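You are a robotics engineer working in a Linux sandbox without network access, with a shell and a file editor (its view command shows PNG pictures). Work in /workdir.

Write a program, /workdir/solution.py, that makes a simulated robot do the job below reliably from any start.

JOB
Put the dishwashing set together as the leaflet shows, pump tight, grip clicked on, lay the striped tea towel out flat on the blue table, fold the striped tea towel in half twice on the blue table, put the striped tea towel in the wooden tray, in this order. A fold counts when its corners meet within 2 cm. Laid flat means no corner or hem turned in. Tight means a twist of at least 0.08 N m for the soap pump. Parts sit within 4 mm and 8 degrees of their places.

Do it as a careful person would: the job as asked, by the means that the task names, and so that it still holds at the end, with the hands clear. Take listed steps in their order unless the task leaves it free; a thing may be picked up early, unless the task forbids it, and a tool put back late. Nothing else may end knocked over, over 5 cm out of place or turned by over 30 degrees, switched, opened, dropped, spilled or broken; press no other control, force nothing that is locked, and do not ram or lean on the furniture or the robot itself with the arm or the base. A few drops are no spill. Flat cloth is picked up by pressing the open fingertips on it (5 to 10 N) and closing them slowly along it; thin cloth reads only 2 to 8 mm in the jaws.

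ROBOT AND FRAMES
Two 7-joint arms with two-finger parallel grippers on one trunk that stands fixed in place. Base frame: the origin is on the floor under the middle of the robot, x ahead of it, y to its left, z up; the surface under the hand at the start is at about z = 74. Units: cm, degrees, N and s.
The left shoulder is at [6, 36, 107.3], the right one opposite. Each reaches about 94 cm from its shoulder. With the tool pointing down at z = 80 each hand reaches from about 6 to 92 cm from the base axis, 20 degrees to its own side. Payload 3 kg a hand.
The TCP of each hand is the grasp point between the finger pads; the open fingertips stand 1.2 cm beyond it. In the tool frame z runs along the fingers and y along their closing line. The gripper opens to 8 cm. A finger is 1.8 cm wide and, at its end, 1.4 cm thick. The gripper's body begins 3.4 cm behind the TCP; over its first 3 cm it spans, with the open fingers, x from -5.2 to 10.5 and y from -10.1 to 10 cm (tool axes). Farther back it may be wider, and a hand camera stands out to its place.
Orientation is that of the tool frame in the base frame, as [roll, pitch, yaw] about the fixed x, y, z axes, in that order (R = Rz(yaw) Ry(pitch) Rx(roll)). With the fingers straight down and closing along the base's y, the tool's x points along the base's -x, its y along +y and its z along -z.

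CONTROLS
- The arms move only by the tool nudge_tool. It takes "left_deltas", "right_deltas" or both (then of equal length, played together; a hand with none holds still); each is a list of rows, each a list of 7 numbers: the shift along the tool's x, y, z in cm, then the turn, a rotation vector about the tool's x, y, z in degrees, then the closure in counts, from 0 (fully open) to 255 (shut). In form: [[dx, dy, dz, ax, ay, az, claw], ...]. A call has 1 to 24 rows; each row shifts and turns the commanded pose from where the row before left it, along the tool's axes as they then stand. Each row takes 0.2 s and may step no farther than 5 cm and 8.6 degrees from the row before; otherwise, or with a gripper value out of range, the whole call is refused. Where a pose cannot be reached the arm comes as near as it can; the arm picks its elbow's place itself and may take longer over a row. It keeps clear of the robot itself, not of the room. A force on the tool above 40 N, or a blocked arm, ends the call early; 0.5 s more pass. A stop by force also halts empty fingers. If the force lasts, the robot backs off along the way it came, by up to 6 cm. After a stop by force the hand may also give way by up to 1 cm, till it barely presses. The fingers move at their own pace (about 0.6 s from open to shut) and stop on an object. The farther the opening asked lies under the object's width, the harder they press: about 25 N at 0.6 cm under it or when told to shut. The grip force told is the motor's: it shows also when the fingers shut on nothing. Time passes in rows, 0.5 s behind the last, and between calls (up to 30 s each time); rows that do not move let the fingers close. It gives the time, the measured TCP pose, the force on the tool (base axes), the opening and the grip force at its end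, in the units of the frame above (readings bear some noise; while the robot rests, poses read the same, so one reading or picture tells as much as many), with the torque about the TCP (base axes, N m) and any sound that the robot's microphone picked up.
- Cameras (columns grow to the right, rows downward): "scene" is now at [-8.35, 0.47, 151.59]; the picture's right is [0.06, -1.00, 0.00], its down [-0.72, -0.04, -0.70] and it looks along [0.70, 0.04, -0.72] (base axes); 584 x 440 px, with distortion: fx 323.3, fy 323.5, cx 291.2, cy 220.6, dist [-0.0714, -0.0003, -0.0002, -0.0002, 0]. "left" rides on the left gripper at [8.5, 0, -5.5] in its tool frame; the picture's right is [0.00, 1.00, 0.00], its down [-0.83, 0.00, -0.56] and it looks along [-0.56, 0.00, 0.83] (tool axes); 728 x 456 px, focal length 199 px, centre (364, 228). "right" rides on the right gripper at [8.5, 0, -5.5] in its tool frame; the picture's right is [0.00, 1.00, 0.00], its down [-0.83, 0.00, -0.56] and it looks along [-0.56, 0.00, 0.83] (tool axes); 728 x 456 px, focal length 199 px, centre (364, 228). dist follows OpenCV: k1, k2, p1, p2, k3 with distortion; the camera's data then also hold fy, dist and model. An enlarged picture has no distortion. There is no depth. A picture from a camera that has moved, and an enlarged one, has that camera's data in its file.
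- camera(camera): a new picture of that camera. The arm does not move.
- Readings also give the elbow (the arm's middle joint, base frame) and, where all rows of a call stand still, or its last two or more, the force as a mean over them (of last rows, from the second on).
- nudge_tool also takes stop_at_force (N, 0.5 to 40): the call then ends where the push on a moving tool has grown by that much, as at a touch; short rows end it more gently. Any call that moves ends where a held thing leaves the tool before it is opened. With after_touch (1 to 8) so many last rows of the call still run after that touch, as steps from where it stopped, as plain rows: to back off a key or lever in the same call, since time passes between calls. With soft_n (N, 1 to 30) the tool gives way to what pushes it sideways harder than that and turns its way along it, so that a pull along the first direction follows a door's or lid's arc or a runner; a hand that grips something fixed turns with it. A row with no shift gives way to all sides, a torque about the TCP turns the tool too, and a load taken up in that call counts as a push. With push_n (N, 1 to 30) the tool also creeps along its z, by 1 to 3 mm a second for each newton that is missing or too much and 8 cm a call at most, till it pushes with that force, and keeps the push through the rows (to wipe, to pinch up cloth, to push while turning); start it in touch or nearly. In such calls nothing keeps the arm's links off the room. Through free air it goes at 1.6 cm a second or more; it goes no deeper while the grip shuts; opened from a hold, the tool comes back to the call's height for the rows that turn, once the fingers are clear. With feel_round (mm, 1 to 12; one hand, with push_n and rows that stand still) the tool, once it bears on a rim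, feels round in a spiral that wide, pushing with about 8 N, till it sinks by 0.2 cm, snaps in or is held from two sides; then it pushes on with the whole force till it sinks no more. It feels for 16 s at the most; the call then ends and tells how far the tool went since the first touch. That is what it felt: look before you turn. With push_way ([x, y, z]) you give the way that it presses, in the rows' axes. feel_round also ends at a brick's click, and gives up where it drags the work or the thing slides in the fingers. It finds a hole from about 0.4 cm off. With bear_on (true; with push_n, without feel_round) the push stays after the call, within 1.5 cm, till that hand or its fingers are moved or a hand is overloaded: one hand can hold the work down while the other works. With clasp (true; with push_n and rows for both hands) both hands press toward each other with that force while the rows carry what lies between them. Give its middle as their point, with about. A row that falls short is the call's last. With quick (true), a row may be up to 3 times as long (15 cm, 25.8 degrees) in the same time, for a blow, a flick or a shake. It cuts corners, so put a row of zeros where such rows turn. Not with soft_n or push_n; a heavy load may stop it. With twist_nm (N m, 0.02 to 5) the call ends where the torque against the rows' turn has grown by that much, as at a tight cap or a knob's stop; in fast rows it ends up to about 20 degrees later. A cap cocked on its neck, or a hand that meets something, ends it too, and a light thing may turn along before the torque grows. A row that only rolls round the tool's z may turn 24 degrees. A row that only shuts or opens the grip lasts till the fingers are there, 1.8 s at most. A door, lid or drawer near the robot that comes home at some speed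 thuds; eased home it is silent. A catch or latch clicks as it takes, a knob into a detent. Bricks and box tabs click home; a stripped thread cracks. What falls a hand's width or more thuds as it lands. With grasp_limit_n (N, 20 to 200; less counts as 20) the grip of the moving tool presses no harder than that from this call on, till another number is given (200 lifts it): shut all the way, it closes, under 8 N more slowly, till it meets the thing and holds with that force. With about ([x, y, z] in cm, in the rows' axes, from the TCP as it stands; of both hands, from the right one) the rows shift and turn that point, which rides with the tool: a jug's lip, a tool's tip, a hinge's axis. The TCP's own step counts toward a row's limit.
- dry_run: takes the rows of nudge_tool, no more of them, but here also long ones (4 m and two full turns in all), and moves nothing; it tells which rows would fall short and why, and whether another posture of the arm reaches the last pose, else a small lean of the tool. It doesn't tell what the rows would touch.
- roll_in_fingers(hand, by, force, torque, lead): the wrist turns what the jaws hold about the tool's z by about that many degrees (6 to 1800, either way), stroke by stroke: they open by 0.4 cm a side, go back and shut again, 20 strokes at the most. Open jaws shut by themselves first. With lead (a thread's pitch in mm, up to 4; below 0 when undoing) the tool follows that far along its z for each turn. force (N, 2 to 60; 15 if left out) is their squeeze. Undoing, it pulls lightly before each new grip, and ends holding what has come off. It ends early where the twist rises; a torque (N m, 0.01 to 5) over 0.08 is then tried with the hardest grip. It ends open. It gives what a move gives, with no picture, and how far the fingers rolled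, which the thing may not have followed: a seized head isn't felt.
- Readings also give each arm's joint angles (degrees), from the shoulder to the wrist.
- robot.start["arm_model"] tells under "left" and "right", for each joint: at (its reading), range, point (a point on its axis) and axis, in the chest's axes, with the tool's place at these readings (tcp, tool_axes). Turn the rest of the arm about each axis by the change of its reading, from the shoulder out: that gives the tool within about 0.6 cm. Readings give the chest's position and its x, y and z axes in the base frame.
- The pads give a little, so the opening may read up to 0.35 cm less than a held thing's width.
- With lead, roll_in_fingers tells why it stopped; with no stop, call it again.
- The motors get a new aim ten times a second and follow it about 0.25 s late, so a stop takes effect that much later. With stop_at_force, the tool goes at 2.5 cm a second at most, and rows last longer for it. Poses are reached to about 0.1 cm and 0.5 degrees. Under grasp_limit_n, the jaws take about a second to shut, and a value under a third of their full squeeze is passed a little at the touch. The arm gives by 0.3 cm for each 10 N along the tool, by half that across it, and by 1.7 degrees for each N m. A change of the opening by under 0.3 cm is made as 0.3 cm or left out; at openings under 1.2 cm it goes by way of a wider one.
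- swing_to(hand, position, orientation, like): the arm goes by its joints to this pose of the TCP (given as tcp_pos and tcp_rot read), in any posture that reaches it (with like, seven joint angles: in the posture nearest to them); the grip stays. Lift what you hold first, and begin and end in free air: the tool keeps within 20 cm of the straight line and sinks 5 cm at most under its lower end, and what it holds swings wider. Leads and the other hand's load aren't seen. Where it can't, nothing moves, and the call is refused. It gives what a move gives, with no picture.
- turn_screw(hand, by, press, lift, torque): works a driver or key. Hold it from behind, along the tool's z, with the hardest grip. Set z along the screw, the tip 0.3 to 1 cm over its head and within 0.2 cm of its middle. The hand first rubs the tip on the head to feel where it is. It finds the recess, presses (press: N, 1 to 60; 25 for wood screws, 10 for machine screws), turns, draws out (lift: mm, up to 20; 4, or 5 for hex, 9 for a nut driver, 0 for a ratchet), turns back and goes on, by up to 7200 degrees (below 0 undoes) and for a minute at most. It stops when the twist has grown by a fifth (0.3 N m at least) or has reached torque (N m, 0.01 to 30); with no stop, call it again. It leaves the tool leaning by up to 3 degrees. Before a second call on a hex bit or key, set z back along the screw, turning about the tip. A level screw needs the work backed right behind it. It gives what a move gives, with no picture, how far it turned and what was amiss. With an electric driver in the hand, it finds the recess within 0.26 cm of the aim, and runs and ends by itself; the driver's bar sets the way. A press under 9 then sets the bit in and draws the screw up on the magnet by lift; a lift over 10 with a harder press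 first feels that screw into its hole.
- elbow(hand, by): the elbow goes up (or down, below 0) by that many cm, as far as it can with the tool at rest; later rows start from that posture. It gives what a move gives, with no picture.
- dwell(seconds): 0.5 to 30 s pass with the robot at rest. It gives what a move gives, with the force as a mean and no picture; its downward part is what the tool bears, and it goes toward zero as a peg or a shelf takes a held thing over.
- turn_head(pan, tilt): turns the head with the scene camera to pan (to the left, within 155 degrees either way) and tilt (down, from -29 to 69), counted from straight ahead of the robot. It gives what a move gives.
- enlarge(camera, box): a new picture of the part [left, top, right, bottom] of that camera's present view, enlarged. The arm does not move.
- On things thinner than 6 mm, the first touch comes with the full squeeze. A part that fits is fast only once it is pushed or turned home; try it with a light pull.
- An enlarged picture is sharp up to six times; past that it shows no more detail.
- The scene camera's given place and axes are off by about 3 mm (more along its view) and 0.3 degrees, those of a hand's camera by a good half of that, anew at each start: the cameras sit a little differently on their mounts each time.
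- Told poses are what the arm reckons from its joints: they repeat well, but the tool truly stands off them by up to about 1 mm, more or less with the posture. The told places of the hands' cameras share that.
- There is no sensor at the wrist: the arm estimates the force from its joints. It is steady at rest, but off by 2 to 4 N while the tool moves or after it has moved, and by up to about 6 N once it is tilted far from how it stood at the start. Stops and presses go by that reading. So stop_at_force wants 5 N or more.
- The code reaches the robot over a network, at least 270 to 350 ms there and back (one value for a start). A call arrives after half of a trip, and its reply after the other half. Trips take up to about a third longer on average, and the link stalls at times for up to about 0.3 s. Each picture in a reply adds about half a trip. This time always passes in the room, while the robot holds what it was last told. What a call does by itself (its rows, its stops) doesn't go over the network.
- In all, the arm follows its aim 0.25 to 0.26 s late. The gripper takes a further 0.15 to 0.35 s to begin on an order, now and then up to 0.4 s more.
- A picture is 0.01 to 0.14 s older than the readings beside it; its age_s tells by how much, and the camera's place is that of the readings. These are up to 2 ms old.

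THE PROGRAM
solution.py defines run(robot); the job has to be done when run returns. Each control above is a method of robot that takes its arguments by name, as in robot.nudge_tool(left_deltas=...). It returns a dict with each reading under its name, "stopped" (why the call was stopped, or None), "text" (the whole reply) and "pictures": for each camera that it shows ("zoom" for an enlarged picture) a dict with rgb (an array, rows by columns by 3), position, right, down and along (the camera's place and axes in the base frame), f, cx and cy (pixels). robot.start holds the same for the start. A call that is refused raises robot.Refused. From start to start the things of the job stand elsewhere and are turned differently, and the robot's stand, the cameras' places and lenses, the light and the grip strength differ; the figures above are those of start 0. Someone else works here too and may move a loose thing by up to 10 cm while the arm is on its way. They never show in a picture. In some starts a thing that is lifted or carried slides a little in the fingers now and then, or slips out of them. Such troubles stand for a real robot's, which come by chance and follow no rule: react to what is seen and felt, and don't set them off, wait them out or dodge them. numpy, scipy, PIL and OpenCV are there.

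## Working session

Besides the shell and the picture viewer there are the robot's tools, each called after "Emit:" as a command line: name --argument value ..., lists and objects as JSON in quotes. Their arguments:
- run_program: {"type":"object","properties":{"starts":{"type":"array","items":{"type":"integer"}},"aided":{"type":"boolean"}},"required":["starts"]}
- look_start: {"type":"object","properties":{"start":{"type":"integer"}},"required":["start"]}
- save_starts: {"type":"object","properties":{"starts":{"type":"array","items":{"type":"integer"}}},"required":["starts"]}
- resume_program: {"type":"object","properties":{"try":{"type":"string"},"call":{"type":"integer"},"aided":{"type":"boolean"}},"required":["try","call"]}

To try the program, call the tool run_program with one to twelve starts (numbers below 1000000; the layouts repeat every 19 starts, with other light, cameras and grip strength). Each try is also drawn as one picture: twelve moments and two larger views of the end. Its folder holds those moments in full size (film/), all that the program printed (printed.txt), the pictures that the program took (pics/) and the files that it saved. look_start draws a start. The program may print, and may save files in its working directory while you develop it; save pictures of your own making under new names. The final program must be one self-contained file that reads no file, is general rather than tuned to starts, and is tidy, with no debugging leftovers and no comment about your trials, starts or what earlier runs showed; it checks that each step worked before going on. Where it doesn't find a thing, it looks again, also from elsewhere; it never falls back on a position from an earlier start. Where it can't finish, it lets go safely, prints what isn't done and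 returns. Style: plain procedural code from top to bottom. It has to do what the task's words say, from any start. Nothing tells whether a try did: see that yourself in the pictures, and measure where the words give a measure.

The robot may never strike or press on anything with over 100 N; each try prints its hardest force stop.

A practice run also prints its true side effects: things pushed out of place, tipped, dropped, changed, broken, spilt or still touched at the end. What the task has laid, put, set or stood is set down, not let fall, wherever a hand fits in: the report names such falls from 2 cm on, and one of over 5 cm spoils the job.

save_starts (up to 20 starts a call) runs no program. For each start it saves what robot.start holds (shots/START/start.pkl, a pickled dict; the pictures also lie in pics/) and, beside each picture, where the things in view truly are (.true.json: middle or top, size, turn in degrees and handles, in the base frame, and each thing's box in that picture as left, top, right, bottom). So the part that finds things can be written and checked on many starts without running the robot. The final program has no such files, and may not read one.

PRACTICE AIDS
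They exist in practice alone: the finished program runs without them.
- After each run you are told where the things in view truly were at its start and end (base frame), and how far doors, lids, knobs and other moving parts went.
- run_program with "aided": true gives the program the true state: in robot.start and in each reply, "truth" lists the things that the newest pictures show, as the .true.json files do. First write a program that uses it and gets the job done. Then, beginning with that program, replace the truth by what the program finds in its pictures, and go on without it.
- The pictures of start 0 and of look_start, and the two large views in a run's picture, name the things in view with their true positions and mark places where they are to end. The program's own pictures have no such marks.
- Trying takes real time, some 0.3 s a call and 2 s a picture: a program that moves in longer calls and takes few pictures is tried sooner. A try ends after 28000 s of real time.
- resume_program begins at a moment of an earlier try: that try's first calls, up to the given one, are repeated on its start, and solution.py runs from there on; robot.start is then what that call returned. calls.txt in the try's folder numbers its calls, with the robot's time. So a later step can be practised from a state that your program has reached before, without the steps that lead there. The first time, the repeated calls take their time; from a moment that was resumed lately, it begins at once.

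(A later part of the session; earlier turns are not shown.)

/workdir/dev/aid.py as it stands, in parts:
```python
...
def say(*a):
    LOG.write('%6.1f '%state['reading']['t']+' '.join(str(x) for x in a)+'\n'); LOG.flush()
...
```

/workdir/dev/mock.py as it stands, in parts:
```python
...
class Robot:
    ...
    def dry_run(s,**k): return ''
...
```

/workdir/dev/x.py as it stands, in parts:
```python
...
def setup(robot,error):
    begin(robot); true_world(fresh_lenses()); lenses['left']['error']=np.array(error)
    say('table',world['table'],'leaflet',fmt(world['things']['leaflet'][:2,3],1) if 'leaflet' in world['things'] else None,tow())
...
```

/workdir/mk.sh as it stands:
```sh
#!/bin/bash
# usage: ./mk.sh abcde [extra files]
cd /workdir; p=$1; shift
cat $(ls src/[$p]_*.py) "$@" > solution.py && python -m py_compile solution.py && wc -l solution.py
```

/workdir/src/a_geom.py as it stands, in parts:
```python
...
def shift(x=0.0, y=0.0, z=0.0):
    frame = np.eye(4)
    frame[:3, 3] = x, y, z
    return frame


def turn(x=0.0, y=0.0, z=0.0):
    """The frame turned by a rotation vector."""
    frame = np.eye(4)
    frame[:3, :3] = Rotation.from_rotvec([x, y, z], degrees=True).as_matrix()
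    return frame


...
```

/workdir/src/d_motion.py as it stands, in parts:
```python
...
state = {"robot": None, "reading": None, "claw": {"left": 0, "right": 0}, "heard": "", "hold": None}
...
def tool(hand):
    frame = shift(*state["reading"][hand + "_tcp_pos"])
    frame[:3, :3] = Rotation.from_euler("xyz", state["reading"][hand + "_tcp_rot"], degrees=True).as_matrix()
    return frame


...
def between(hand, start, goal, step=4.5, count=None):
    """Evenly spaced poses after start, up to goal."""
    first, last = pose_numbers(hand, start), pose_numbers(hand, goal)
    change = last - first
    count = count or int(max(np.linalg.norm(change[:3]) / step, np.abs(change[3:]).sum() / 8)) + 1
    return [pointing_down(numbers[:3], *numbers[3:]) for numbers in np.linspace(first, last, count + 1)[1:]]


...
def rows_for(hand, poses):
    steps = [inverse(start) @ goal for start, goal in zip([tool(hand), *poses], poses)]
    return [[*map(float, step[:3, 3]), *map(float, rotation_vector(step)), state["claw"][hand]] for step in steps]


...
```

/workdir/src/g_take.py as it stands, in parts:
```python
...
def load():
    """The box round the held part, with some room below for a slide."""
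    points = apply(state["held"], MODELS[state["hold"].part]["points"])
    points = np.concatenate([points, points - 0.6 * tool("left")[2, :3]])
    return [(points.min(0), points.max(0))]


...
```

View /workdir/v.png

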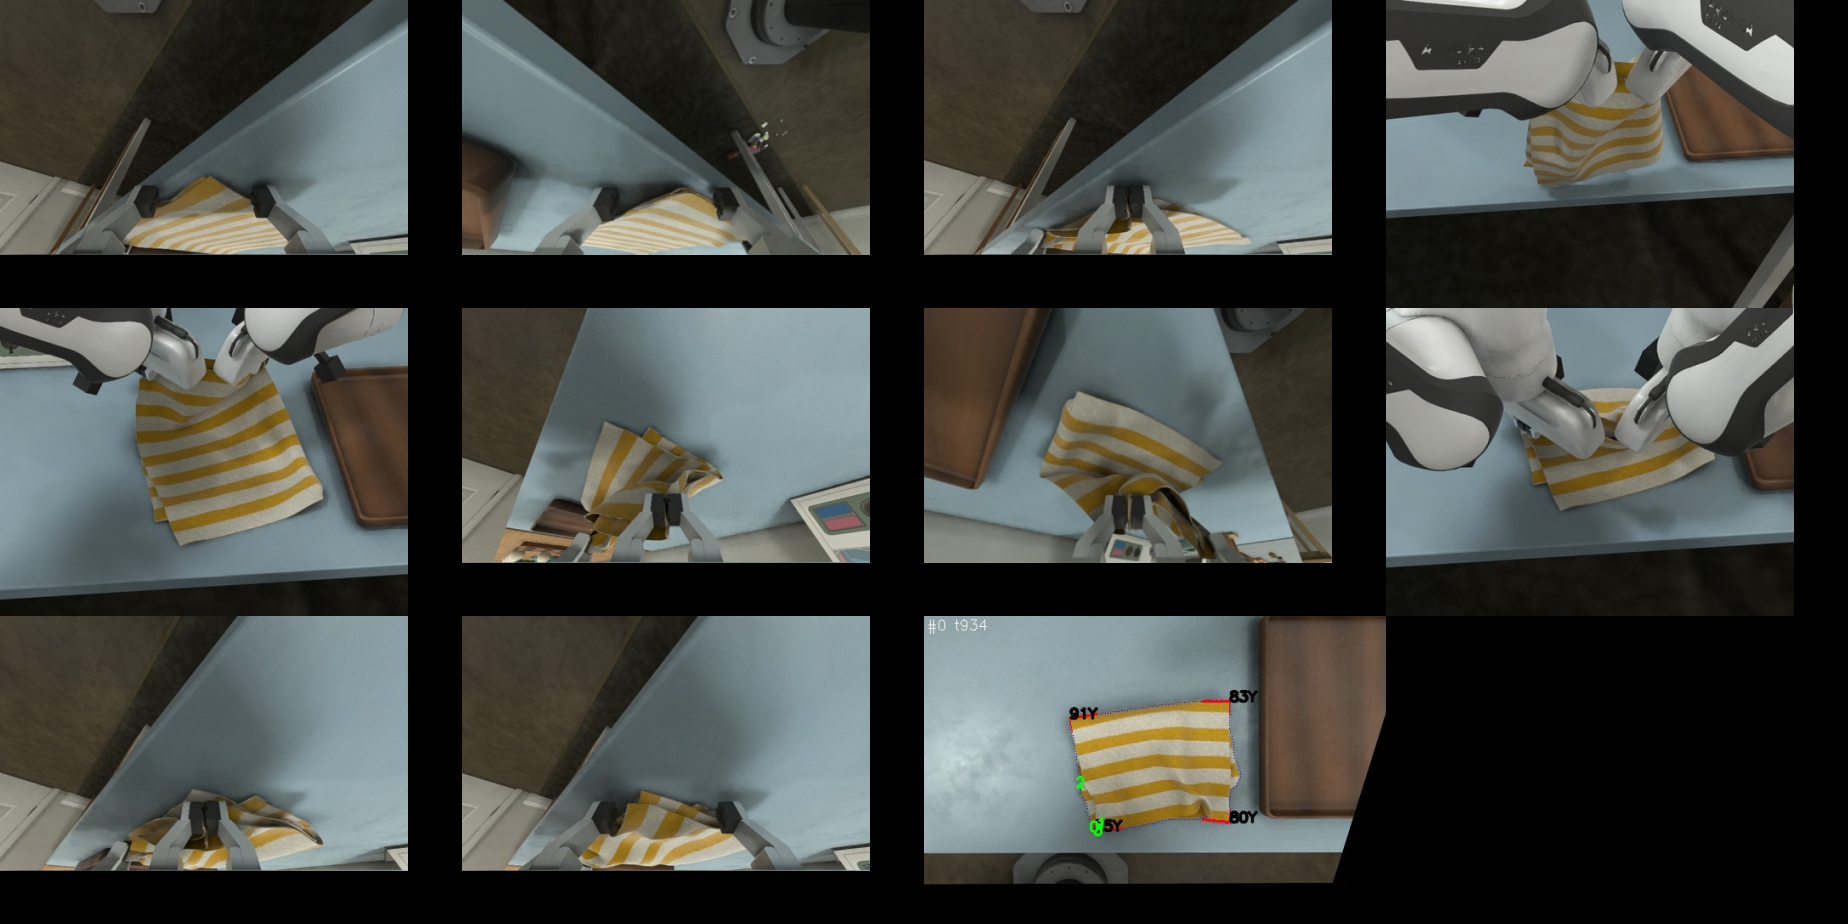

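```bash
cd /workdir
cat > dev/e20.py <<'E'
def face_pose(hand,pos,pitch,yaw,cam_out):
    s=1 if hand=='left' else -1
    z=turn(z=-s*yaw)[:3,:3]@[np.cos(np.radians(pitch)),0,-np.sin(np.radians(pitch))]
    x=turn(z=-s*yaw)[:3,:3]@[0,s if cam_out else -s,0]
    F=shift(*pos); F[:3,:3]=np.c_[x,np.cross(z,x),z]; return F
def trial_text(stops):
    paths={h:[tool(h)] for h in stops[0]}
    for g in stops:
        for h,p in g.items(): paths[h]+=between(h,paths[h][-1],p,count=24//len(stops))
    return state['robot'].dry_run(**{h+'_deltas':rows_for(h,p[1:]) for h,p in paths.items()})['text']
def run(robot):
    setup(robot,[0.06,-0.03,-0.42]); say(json.dumps(robot.start.get('arm_model',''))[:3000])
    say(state['reading']['left_joint angles'],state['reading']['right_joint angles'])
    for f,yc in ((45,0),(35,0),(30,-5),(25,0),(40,-15)):
      for out in (1,0):
        for pitch in (0,25):
          for yaw in (0,20,40):
            G={h:face_pose(h,[f-1.5,yc+s*9.7,74.3],pitch,yaw,out) for h,s in(('left',1),('right',-1))}
            t=trial_text([{h:shift(-2,0,16)@g for h,g in G.items()},G])
            m=re.findall(r'short by ([\d.]+) cm',t); why=set(re.findall(r'\(([^)]*)\)',t))
            say(f,yc,'out' if out else 'in',pitch,yaw,max(map(float,m)) if m else 'OK',t.replace('\n',' | ')[:260] if m and pitch==0 and yaw!=20 else '')
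import json
E
./mk.sh a-k dev/aid.py dev/towel.py dev/x.py dev/e20.py
```

```text
2211 solution.py
```

Emit:
resume_program --try "028_start18" --call 413 --aided true

```text
start 18: the program ran to its end; ended at 887 s after 63 calls; force stops 0; side effects: st grid on the floor; st pad1 on the floor; st pad2 on the floor; st bottle on the floor; st pump on the floor; st soap on the floor; picture: runs/037_start18/film.png
truly, at the start (base frame, cm): stoneware organizer middle [71.6, 26.5, 75.5], turned -102.0 degrees; drain insert middle [58.0, 20.5, 76.3], turned -15.0 degrees; scouring pad middle [64.9, 45.8, 76.5], turned -130.0 degrees; scouring pad middle [47.2, 13.4, 76.5], turned -122.0 degrees; amber soap bottle middle [70.8, -2.8, 79.1], turned 87.0 degrees; brush cup middle [47.3, -3.6, 75.4], turned 3.0 degrees; dish soap cake middle [54.3, 8.9, 74.6], turned -20.0 degrees; pot brush head middle [47.1, 21.9, 76.3], turned -96.0 degrees; soap pump middle [51.2, 6.6, 76.2], turned 33.0 degrees; pot brush grip middle [61.5, -1.3, 75.8], turned 40.0 degrees; striped tea towel middle [68.0, -15.7, 76.7], its own corners [[69.4, -14.0, 74.3], [78.9, -8.5, 76.7], [66.7, -10.9, 79.8], [62.1, -27.8, 74.1]], 16% lying open; blue table top [69.9, -5.0, 74.0], turned -90.0 degrees; tray top [60.0, -42.0, 74.5], turned -90.0 degrees; pump stand middle [57.5, 34.0, 78.2], turned -90.0 degrees; wooden tray middle [60.0, -42.0, 75.1], turned -90.0 degrees
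truly, at the end (base frame, cm): stoneware organizer middle [68.9, 40.0, 75.5], turned -82.0 degrees; drain insert middle [37.2, 67.5, 2.8], turned 31.0 degrees; scouring pad middle [42.8, 79.5, 1.7], turned 155.0 degrees; scouring pad middle [41.8, 75.5, 2.9], turned 154.0 degrees; amber soap bottle middle [55.7, 70.5, 2.9], turned 90.0 degrees; brush cup middle [-231.0, -580.0, -5998.7], turned -24.0 degrees; dish soap cake middle [30.0, 69.8, 2.1], turned -24.0 degrees; pot brush head middle [38.6, 71.0, 2.8], turned 133.0 degrees; soap pump middle [37.5, 75.3, 2.8], turned -93.0 degrees; pot brush grip middle [36.0, 79.4, 2.3], turned -146.0 degrees; striped tea towel middle [57.3, -12.2, 74.2], its own corners [[41.2, -1.7, 74.1], [72.7, -2.1, 75.0], [72.5, -1.3, 75.1], [41.5, -1.3, 74.2]], 52% lying open; blue table top [69.9, -5.0, 74.0], turned -90.0 degrees; tray top [60.0, -42.0, 74.5], turned -90.0 degrees
```

```bash
cd /workdir; cut -c8-330 runs/037_start18/log.txt; tail -5 runs/037_start18/printed.txt; python -c "
import pickle
s=pickle.load(open('shots/0/start.pkl','rb'))
for j in s['arm_model']['left'].items(): print(j)"
```

```text
table ((39.9, 99.9), (-65.0, 55.0)) leaflet None [41.2 -1.7 74.1] [72.7 -2.1 75.0] [72.5 -1.3 75.1] [41.5 -1.3 74.2] open 0.52 top 75.3
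{"left": {"at": [5.47, -16.94, 8.0, 140.89, 2.85, 55.86, 11.59], "range": [[-164.0, 164.0], [-99.0, 99.0], [-164.0, 164.0], [6.0, 174.0], [-164.0, 164.0], [-33.0, 179.0], [-209.0, 119.0]], "point": [[6.0, 36.0, 0.0], [6.0, 36.0, 0.0], [-3.17, 36.88, 30.23], [4.51, 34.99, 32.61], [40.11, 27.3, 17.92], [40.11, 27.3, 17.92],
[-44.1, -37.0, -2.7, 146.1, -1.9, 70.8, -45.6] [-56.5, -43.7, 11.6, 149.8, 8.5, 73.4, -50.7]
45 0 out 0 0 4.7 left hand would fall short: row 5, 6, 7, 8, 9, 10, 11, 12, 13, 14, 15, 16, 17, 18, 19, 20, 21, 22, 23, 24 (row 5: the arm would meet the robot's body; short by 1.6 cm and 4.0 degrees; no clear posture reaches the last pose from here; it does with the tool turn
45 0 out 0 20 4.5 
45 0 out 0 40 4.8 left hand would fall short: row 5, 6, 7, 8, 9, 10, 11, 12, 13, 14, 15, 16, 17, 18, 19, 20, 21, 22, 23, 24 (row 5: joint 4 at its end (1 is at the shoulder); short by 4.8 cm and 14.0 degrees; another posture of the arm reaches the last pose) | right hand would 
45 0 out 25 0 1.0 
45 0 out 25 20 4.5 
45 0 out 25 40 1.6 
45 0 in 0 0 3.1 left hand would fall short: row 6, 7, 8, 9, 10, 11, 12, 13, 14, 15, 16, 17, 18, 19, 20, 21, 22, 23, 24 (row 6: the arm would meet the other arm; short by 2.9 cm and 6.0 degrees; no clear posture reaches the last pose from here; it does with the tool turned by 
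45 0 in 0 20 0.8 
45 0 in 0 40 2.1 left hand would fall short: row 7, 8, 9, 10, 11, 12 (row 7: joint 4 at its end (1 is at the shoulder); short by 0.9 cm and 2.0 degrees; another posture of the arm reaches the last pose) | right hand would fall short: row 7, 8, 9, 10, 11, 12, 13, 14 (row 7: joi
45 0 in 25 0 1.1 
45 0 in 25 20 3.0 
45 0 in 25 40 3.3 
35 0 out 0 0 4.7 left hand would fall short: row 5, 6, 7, 8, 9, 10, 11, 12, 13, 14, 15, 16, 17, 18, 19, 20, 21, 22, 23, 24 (row 5: joint 2, 4 at its end (1 is at the shoulder); short by 4.7 cm and 10.0 degrees; no clear posture reaches the last pose from here; it does with the
35 0 out 0 20 1.2 
35 0 out 0 40 2.1 left hand would fall short: row 4, 5, 6, 7, 8, 9, 10, 11, 12, 13, 14, 15, 16, 17, 18, 19, 20, 21, 22, 23, 24 (row 4: joint 2, 4 at its end (1 is at the shoulder); short by 2.1 cm and 6.0 degrees; no clear posture reaches the last pose from here; it does with t
35 0 out 25 0 1.8 
35 0 out 25 20 3.3 
35 0 out 25 40 4.3 
35 0 in 0 0 4.1 left hand would fall short: row 9, 23, 24 (row 9: the arm would meet the other arm; short by 4.1 cm and 21.0 degrees; no clear posture reaches the last pose from here; it does with the tool turned by [0.0, 30.0, 0.0] degrees about the base axes) | right hand w
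35 0 in 0 20 4.3 
35 0 in 0 40 2.2 left hand would fall short: row 6, 7, 8, 9, 10, 11, 12, 13, 14, 15, 16, 17, 18, 19, 20, 21, 22, 23, 24 (row 6: the arm would meet the robot's body; short by 1.2 cm and 2.0 degrees; no clear posture reaches the last pose from here; it does with the tool turned 
35 0 in 25 0 3.1 
35 0 in 25 20 3.1 
35 0 in 25 40 1.2 
30 -5 out 0 0 1.5 left hand would fall short: row 4, 5, 6, 7, 8, 9, 10, 11, 12, 13, 14, 15, 16, 17, 18, 19, 20, 21, 22, 23, 24 (row 4: joint 2, 4 at its end (1 is at the shoulder); short by 1.5 cm and 3.0 degrees; no clear posture reaches the last pose from here) | right hand w
30 -5 out 0 20 2.6 
30 -5 out 0 40 4.0 left hand would fall short: row 4, 5, 6, 7, 8, 9, 10, 11, 12, 13, 14, 15, 16, 17, 18, 19, 20, 21, 22, 23, 24 (row 4: joint 2, 4 at its end (1 is at the shoulder); short by 3.4 cm and 9.0 degrees; no clear posture reaches the last pose from here; it does with t
30 -5 out 25 0 3.9 
30 -5 out 25 20 5.2 
30 -5 out 25 40 2.1 
30 -5 in 0 0 4.5 left hand would fall short: row 9 (row 9: the arm would meet the other arm; short by 4.5 cm and 21.0 degrees; no clear posture reaches the last pose from here) | right hand would fall short: row 9, 13, 14, 15, 22, 23, 24 (row 9: the arm would meet the other ar
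30 -5 in 0 20 4.1 
30 -5 in 0 40 4.5 left hand would fall short: row 6, 7, 8, 9, 10, 11, 12, 13, 14, 15, 16, 17, 18, 19, 20, 21, 22, 23, 24 (row 6: the arm would meet the robot's body; short by 4.5 cm and 7.0 degrees; no clear posture reaches the last pose from here; it does with the tool turned 
30 -5 in 25 0 3.2 
30 -5 in 25 20 3.1 
30 -5 in 25 40 4.1 
25 0 out 0 0 2.7 left hand would fall short: row 4, 5, 6, 7, 8, 9, 10, 11, 12, 13, 14, 15, 16, 17, 18, 19, 20, 21, 22, 23, 24 (row 4: joint 2, 4 at its end (1 is at the shoulder); short by 2.7 cm and 6.0 degrees; no clear posture reaches the last pose from here) | right hand w
25 0 out 0 20 3.5 
25 0 out 0 40 3.9 left hand would fall short: row 4, 5, 6, 7, 8, 9, 10, 11, 12, 13, 14, 15, 16, 17, 18, 19, 20, 21, 22, 23, 24 (row 4: joint 2, 4 at its end (1 is at the shoulder); short by 3.9 cm and 11.0 degrees; no clear posture reaches the last pose from here) | right hand 
25 0 out 25 0 0.8 
25 0 out 25 20 3.1 
25 0 out 25 40 3.4 
25 0 in 0 0 4.2 left hand would fall short: row 9, 17, 18, 19, 20, 21, 22, 23, 24 (row 9: the arm would meet the other arm; short by 4.2 cm and 21.0 degrees; no clear posture reaches the last pose from here) | right hand would fall short: row 9, 17, 18, 19, 20, 21, 22, 23, 24
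25 0 in 0 20 2.2 
25 0 in 0 40 4.2 left hand would fall short: row 6, 7, 8, 9, 10, 11, 12 (row 6: the arm would meet the robot's body; short by 4.2 cm and 8.0 degrees; no clear posture reaches the last pose from here) | right hand would fall short: row 5, 6, 7, 8, 9, 10, 11, 12 (row 5: the arm 
25 0 in 25 0 3.2 
25 0 in 25 20 2.0 
25 0 in 25 40 4.3 
40 -15 out 0 0 0.7 left hand would fall short: row 13, 22, 23, 24 (row 13: the arm would meet the other arm; short by 0.7 cm and 0.0 degrees; no clear posture reaches the last pose from here; it does with the tool turned by [0.0, 15.0, 0.0] degrees about the base axes) | right h
40 -15 out 0 20 2.9 
40 -15 out 0 40 5.9 left hand would fall short: row 5, 6, 7, 8, 9, 10, 11, 12, 13, 14, 15, 16, 17, 18, 19, 20, 21, 22, 23, 24 (row 5: joint 2, 4 at its end (1 is at the shoulder); short by 5.9 cm and 14.0 degrees; no clear posture reaches the last pose from here; it does with the
40 -15 out 25 0 1.5 
40 -15 out 25 20 2.1 
40 -15 out 25 40 5.9 
40 -15 in 0 0 5.9 left hand would fall short: row 9, 10, 11, 12, 13, 14, 15, 16, 17, 18, 19, 20, 21, 22, 23, 24 (row 9: the arm would meet the other arm; short by 5.9 cm and 24.0 degrees; no clear posture reaches the last pose from here; it does with the tool turned by [0.0, 15
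40 -15 in 0 20 5.3 
40 -15 in 0 40 2.6 left hand would fall short: row 6, 7, 8, 9, 10, 11, 12, 13, 14, 15, 16, 17, 18, 19, 20, 21, 22, 23, 24 (row 6: joint 4 at its end (1 is at the shoulder); short by 2.6 cm and 4.0 degrees; no clear posture reaches the last pose from here; it does with the tool t
40 -15 in 25 0 2.9 
40 -15 in 25 20 2.4 
40 -15 in 25 40 5.5 
('at', [3.93, -24.79, 4.16, 147.15, 2.12, 57.54, 6.67])
('range', [[-164.0, 164.0], [-99.0, 99.0], [-164.0, 164.0], [6.0, 174.0], [-164.0, 164.0], [-33.0, 179.0], [-209.0, 119.0]])
('point', [[6.0, 36.0, 0.0], [6.0, 36.0, 0.0], [-7.22, 36.91, 28.69], [0.19, 35.8, 32.14], [36.75, 31.27, 18.52], [36.75, 31.27, 18.52], [45.5, 30.25, 7.83]])
('axis', [[0.0, 0.0, -1.0], [0.0686, 0.9976, 0.0], [0.4183, -0.0288, -0.9078], [0.1341, 0.9905, 0.0304], [-0.8387, 0.0971, 0.5359], [0.1144, 0.9934, -0.0009], [-0.0008, 0.001, 1.0]])
('slides', [False, False, False, False, False, False, False])
('tcp', [45.51, 30.24, -2.17])
('tool_axes', [[-1.0, -0.0018, -0.0008], [-0.0018, 1.0, -0.001], [0.0008, -0.001, -1.0]])
```

```bash
cd /workdir; ls; wc -l src/*.py dev/*.py
```

```text
__pycache__
ch.sh
dev
ed.py
lg.sh
mk.sh
pics
runs
shots
sn.sh
solution.py
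src
start0
tools.py
v.png
var.sh
vt.py
   130 src/a_geom.py
    74 src/b_models.py
   112 src/c_fit.py
   178 src/c_gfind.py
   111 src/d_motion.py
    72 src/e_plan.py
    10 src/f_atowel.py
   165 src/f_look.py
   251 src/g_take.py
   294 src/h_set.py
   143 src/i_cloth.py
   293 src/j_spread.py
   133 src/k_fold.py
     2 dev/_v.py
    76 dev/aid.py
    21 dev/e1.py
     6 dev/e10.py
    10 dev/e11.py
    18 dev/e12.py
    12 dev/e12m.py
     7 dev/e13.py
    24 dev/e14.py
    23 dev/e15.py
    48 dev/e16.py
    31 dev/e17.py
    72 dev/e18.py
    77 dev/e19.py
    20 dev/e2.py
    22 dev/e20.py
    50 dev/e3.py
    18 dev/e4.py
    23 dev/e5.py
     7 dev/e6.py
    17 dev/e7.py
    20 dev/e8.py
    21 dev/e9.py
    36 dev/lay.py
    67 dev/lib0.py
    35 dev/mock.py
    23 dev/t21.py
    93 dev/towel.py
    54 dev/x.py
  2899 total
```

```bash
cd /workdir; cat src/i_cloth.py src/k_fold.py
```

```text
# ---------------------------------------------------------------- seeing the towel

LENGTH, WIDTH = 45.0, 31.0
STRIPE_PERIOD, YELLOW_WIDTH = WIDTH / 8, 1.55
CELL = 0.2
CORNER_LIKE = 0.5

# The table from above, in cells from an origin: where the towel lies, and where it is yellow.
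Chart = namedtuple("Chart", "origin cloth yellow")

# A tip of the towel's outline: how much it looks like a corner lying flat (0 to 1), the ways of its long and short
# edge, and whether its outermost stripe is yellow.
Tip = namedtuple("Tip", "place score long short yellow")


def cloth_coloured(view, pixels):
    _, red, blue = np.moveaxis(sample(view["shades"], pixels), -1, 0)
    return (red - blue > 0.19) & (np.abs(red - 0.12 + 0.2 * blue) < 0.1) & inside(view, pixels)


def chart_of(view, height=0.2):
    (front, back), (right, left) = world["table"]
    grid = floor_grid((front, back), (right, left), CELL) + [0, 0, height]
    pixels = project(view, grid)
    light, _, blue = np.moveaxis(sample(view["shades"], pixels), -1, 0)
    hidden, tray = (sample(silhouette(view, things).astype(np.float32), pixels) > 0.5
                    for things in (bodies("tray") + view["blockers"], [(MODELS["tray"], world["things"]["tray"])]))
    cloth = cloth_coloured(view, pixels) & ~hidden
    yellow = ndimage.binary_opening(cloth & (blue < -0.72))
    cloth &= (ndimage.distance_transform_edt(~yellow) < 4.5 / CELL) & (~tray | (light > -0.4) | (blue < -0.6))
    labels, count = ndimage.label(ndimage.binary_opening(ndimage.binary_closing(cloth, iterations=2), iterations=2))
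    largest = labels == 1 + np.bincount(labels[yellow], minlength=count + 2)[1:].argmax()
    cloth = ndimage.binary_fill_holes(ndimage.binary_closing(cloth) & ndimage.binary_dilation(largest, iterations=4))
    return Chart(np.array([front, right]), cloth, yellow & cloth)


def read(chart, layer, points):
    cells = np.rint((points - chart.origin) / CELL).astype(int)
    return layer[np.clip(cells[..., 0], 0, layer.shape[0] - 1), np.clip(cells[..., 1], 0, layer.shape[1] - 1)]


def cloth_points(chart):
    return chart.origin + CELL * np.argwhere(chart.cloth)


def rim_points(chart):
    contours = cv2.findContours(chart.cloth.astype(np.uint8), cv2.RETR_EXTERNAL, cv2.CHAIN_APPROX_NONE)[0]
    return chart.origin + CELL * max(contours, key=cv2.contourArea)[:, 0, ::-1]


def patch(firsts, seconds):
    return np.stack(np.meshgrid(firsts, seconds), -1).reshape(-1, 2)


def as_corner(chart, place):
    """The corner that best matches the chart about this place."""
    places = place + patch(*[np.arange(-0.8, 0.9, 0.2)] * 2)
    axes = np.array([turn(z=angle)[:2, :2].T * [[1], [side]] for angle in range(0, 360, 5) for side in (1, -1)])
    along, off = np.arange(0.4, 4.2, 0.6), [-0.45, -1.0]
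    inner = patch(along[::2], np.arange(0.35, 5.3, 0.45))

    def shown(layer, points):
        return read(chart, layer, places[:, None, None] + points @ axes)

    shape = (shown(chart.cloth, np.r_[patch(along, [0.35]), patch([0.35], along)]).mean(-1)
             * (1 - shown(chart.cloth, patch(along, off)).mean(-1)) * (1 - shown(chart.cloth, patch(off, along)).mean(-1)))
    yellow = shown(chart.yellow, inner)
    patterns = [(inner[:, 1] + lead) % STRIPE_PERIOD < YELLOW_WIDTH for lead in (YELLOW_WIDTH, 0)]
    scores = np.array([shape * (yellow[..., pattern].mean(-1) - yellow[..., ~pattern].mean(-1)) for pattern in patterns])
    colour, where, which = np.unravel_index(scores.argmax(), scores.shape)
    return Tip(places[where], scores.max(), *axes[which], bool(colour))


def tips_of(chart):
    """The pointed places of the towel's outline, the best corners first."""
    rim = rim_points(chart)
    share = read(chart, ndimage.gaussian_filter(chart.cloth.astype(float), 1.5 / CELL), rim)
    pointed = (share == ndimage.minimum_filter1d(share, int(4 / CELL), mode="wrap")) & (share < 0.42)
    return sorted((as_corner(chart, place) for place in rim[pointed]), key=lambda tip: -tip.score)


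def edge_run(chart, tip):
    """How far from the corner its long edge lies on top: so far its outermost stripe goes on unbroken."""
    steps = np.arange(1.5, LENGTH, 0.5)
    slope, bend = patch(np.arange(-0.25, 0.26, 0.02), np.arange(-0.012, 0.0121, 0.001)).T[..., None]
    points = tip.place + steps[:, None] * tip.long + (0.9 + slope * steps + bend * steps ** 2)[..., None] * tip.short
    same = read(chart, chart.yellow if tip.yellow else chart.cloth & ~chart.yellow, points)
    return 1.5 + 0.5 * np.cumprod(same[:, 1:] | same[:, :-1], axis=1).sum(1).max()


def leads_to(chart, tip, place):
    """Whether the tip is a corner whose long edge lies on top and runs to the place."""
    offset = place - tip.place
    return (tip.score > CORNER_LIKE and LENGTH - 11 < np.linalg.norm(offset) < LENGTH + 2 and unit(offset) @ tip.long > 0.85
            and edge_run(chart, tip) > LENGTH / 2)


def oblong(chart):
    """The corners of the smallest rectangle round the towel, in turn, the first two on a side along the stripes."""
    corners = cv2.boxPoints(cv2.minAreaRect(rim_points(chart).astype(np.float32))).astype(float)
    points = cloth_points(chart)
    changes = [(read(chart, chart.yellow, points) != read(chart, chart.yellow, points + unit(corners[k + 1] - corners[k]))).mean()
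               for k in (0, 1)]
    return np.roll(corners, -np.argmin(changes), axis=0)


def sides_of(corners):
    """The rectangle's size along and across the stripes."""
    return np.linalg.norm(np.diff(corners[:3], axis=0), axis=1)


def spans(chart, corners):
    """The towel's size at many places between the corners: along the first side, and across it."""
    sizes = []
    for first, second, third, fourth in (corners, np.roll(corners, -1, 0)):
        margin = 2 / np.linalg.norm(fourth - first)
        shares = np.linspace(margin, 1 - margin, 12)[:, None]
        starts, ends = first + shares * (fourth - first), second + shares * (third - second)
        steps = np.arange(-4, np.linalg.norm(second - first) + 4, 0.1)[:, None, None]
        sizes.append(0.1 * read(chart, chart.cloth, starts + steps * unit(ends - starts)).sum(0))
    return sizes


def flat_corners(chart, tips):
    """The towel's own corners, in the order of oblong, if it lies flat with no corner or hem turned in; else None."""
    clear = [tip for tip in tips if tip.score > 0.75]
    if len(clear) < 4:
        return None
    clear = [min(clear, key=lambda tip: np.linalg.norm(tip.place - corner)) for corner in oblong(chart)]
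    corners = np.array([tip.place for tip in clear])
    if sides_of(corners).min() < WIDTH / 2 or not clear[0].yellow == clear[1].yellow != clear[2].yellow == clear[3].yellow:
        return None
    lengths, widths = spans(chart, corners)
    note("flat", fmt(lengths, 1), fmt(widths, 1))
    return corners if lengths.min() > LENGTH - 1.6 and widths.min() > WIDTH - 1.4 else None


def lies_folded(chart, width):
    """Whether the towel is half as long as when flat and that wide, with its layers even."""
    corners = oblong(chart)
    lengths, widths = spans(chart, corners)
    note("folded", fmt(sides_of(corners), 1), fmt(lengths, 1), fmt(widths, 1))
    excess = sides_of(corners) - [LENGTH / 2, width]
    return excess.max() < 2.5 and np.median(lengths) > LENGTH / 2 - 2.5 and np.median(widths) > width - 2# ---------------------------------------------------------------- folding the towel and putting it away

ROUNDS = 24
UNDER_HALF_LEAD = 0.4


def short_ends(corners):
    """The middles of the towel's two ends: the left one, then the right one."""
    return np.array(sorted([(corners[1] + corners[2]) / 2, (corners[3] + corners[0]) / 2], key=lambda end: -end[1]))


def drape(pinches, size, end, way):
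    """The hands' poses that fold the towel at the pinches.

    They lift it till its halves hang back to back, and lay it down by drawing it along the way to the end.
    It comes down at a low slope, so that its hems are swept behind it.
    """
    middle = np.mean([pinch.pose[:2, 3] for pinch in pinches.values()], axis=0)
    hanging = (size - pinches["right"].width) / 2
    turned = turn(z=wrap(heading(way) - heading(pinches["right"].pose[:2, 1]), 180))
    stops = [(hanging + 8.5, hanging + 3), (hanging - 1.5, hanging - 2.5), (3, 2.5), (0, 1)]
    moves = [shift(z=hanging + 3)] + [shift(*end - short * way, height) @ turned @ shift(*-middle) for short, height in stops]
    return [{hand: leaning(hand, move @ pinch.pose) for hand, pinch in pinches.items()} for move in moves]


def fold(options, size, end, way):
    """Folds the towel with the first of the offered pinches with which the arms can follow."""
    def shortfall(pinches):
        stops = drape(pinches, size, end, way)
        return trial_shortfall([stops[0], {hand: pinch.pose for hand, pinch in pinches.items()}, *stops])

    for hand in OTHER:
        stand_back(hand)
    options = [pinches for pinches in options if all(pinches.values())]
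    if not options:
        raise Setback("the hands cannot get at the towel")
    pinches = min(options, key=shortfall)
    take_hold(pinches)
    for goals in drape(pinches, size, end, way):
        carry_cloth(goals, step=2.0)
    release(*pinches, wipe=(pinches["right"].width / 2 + 1.5) * way)


def fold_across(corners):
    """Lays the flat towel's ends on each other, with the crease to the right. The nearer hand may lean out of the way."""
    way = np.array([0, -1])
    near, far = sorted(corners.reshape(2, 2, 2).mean(1) - UNDER_HALF_LEAD * way, key=lambda edge: edge[0])
    line = unit(far - near)
    across = np.array([-line[1], line[0]])
    options = [{hand: plan_pinch(hand, far - 1.4 * line, across, line, 6),
                OTHER[hand]: plan_pinch(OTHER[hand], near + 1.5 * line, across, line, 6, best_tilt=tilt)}
               for tilt in (0, 12, 24, 36) for hand in sorted(OTHER, key=lambda hand: abs(SHOULDERS[hand][1] - far[1]))]
    fold(options, LENGTH, spot(WIDTH / 2 + 2, 9)[:2], way)


def fold_along(corners):
    """Lays the once folded towel's long edges on each other, and leaves it beside the tray."""
    way = np.array([1, 0])
    left, right = short_ends(corners) - UNDER_HALF_LEAD * way
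    line = unit(right - left)
    across = np.array([-line[1], line[0]])
    pinches = {"left": plan_pinch("left", left + 2 * line, across, -line, 7), "right": plan_pinch("right", right - 2 * line, across, line, 7)}
    fold([pinches], WIDTH, np.array([world["things"]["tray"][0, 3] + 4.2, spot(0, LENGTH / 4 + 7)[1]]), way)


def see_tray():
    """Notes where the tray is now."""
    stand_back("left")
    for offset in ((0, 0), (-6, 8), (6, -8)):
        x, y = middle_of("tray")[:2] + offset
        if find([look_down("right", x, y, 34)], "tray", around((x, y), 14)):
            return
    raise Setback("the tray was not found")


def put_in_tray(corners):
    """Takes the folded towel by its closed end and draws it over the rim into the tray."""
    stand_back("left")
    other, end = short_ends(corners)
    inward = unit(other - end)
    pinch = pinch_at_edge("right", end + 1.5 * inward, inward, np.array([-1, 0]), 5)
    take_hold({"right": pinch})
    tray, trailing = world["things"]["tray"], np.linalg.norm(other - tool("right")[:2, 3])
    way = np.sign(-tray[1, 1]) * tray[:2, 1]
    facing = shift(*-tool("right")[:2, 3]) @ raised(tool("right"), TOUCHING - tool("right")[2, 3])
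    for along, height in ((-15.5, 9), (-7, 9), (trailing - 12, 4), (trailing - 9.8, 1.5)):
        goal = shift(*tray[:2, 3] + along * way, height) @ turn(z=wrap(heading(way) - heading(-inward))) @ facing
        carry_cloth({"right": leaning("right", goal)}, step=1.5)
    press_along({"right": (0, 0, 0)}, [0] * 4, 5)
    press_along({"right": (0, -0.6 * pinch.slide, 0)}, np.linspace(0, 0.6 * pinch.width, 7)[1:], 5)
    release("right")


def lies_in_tray(chart):
    tray = world["things"]["tray"]
    return (np.abs((rim_points(chart) - tray[:2, 3]) @ tray[:2, :2]) < [14.3, 10.8]).all()


def do_towel(done):
    """Looks at the towel again and again, and each time takes the next step from how it lies. Notes the steps done."""
    world["towel"] = np.zeros((0, 3))
    tried, unsure = 0, True
    for _ in range(ROUNDS):
        try:
            if unsure or tried >= 2:
                unsure = False
                see_tray()
            chart, tips = see_towel("right" if tried == 3 else "left", 0.2 + 0.4 * tried)
            corners = flat_corners(chart, tips)
            if tried >= 2 and lies_folded(chart, WIDTH / 2):
                done.add("fold")
                if lies_in_tray(chart):
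                    done.add("tray")
                    return
                tried = 3
                put_in_tray(oblong(chart))
            elif tried >= 1 and lies_folded(chart, WIDTH):
                tried = 2
                fold_along(oblong(chart))
            elif corners is not None:
                done.add("flat")
                tried = 1
                fold_across(corners)
            else:
                done -= {"flat", "fold"}
                tried = 0
                if not lay_by_edge(chart, tips):
                    open_out(chart, tips)
        except Setback as setback:
            note("SETBACK", setback)
            unsure = True
            if holding:
                release(*holding)
```

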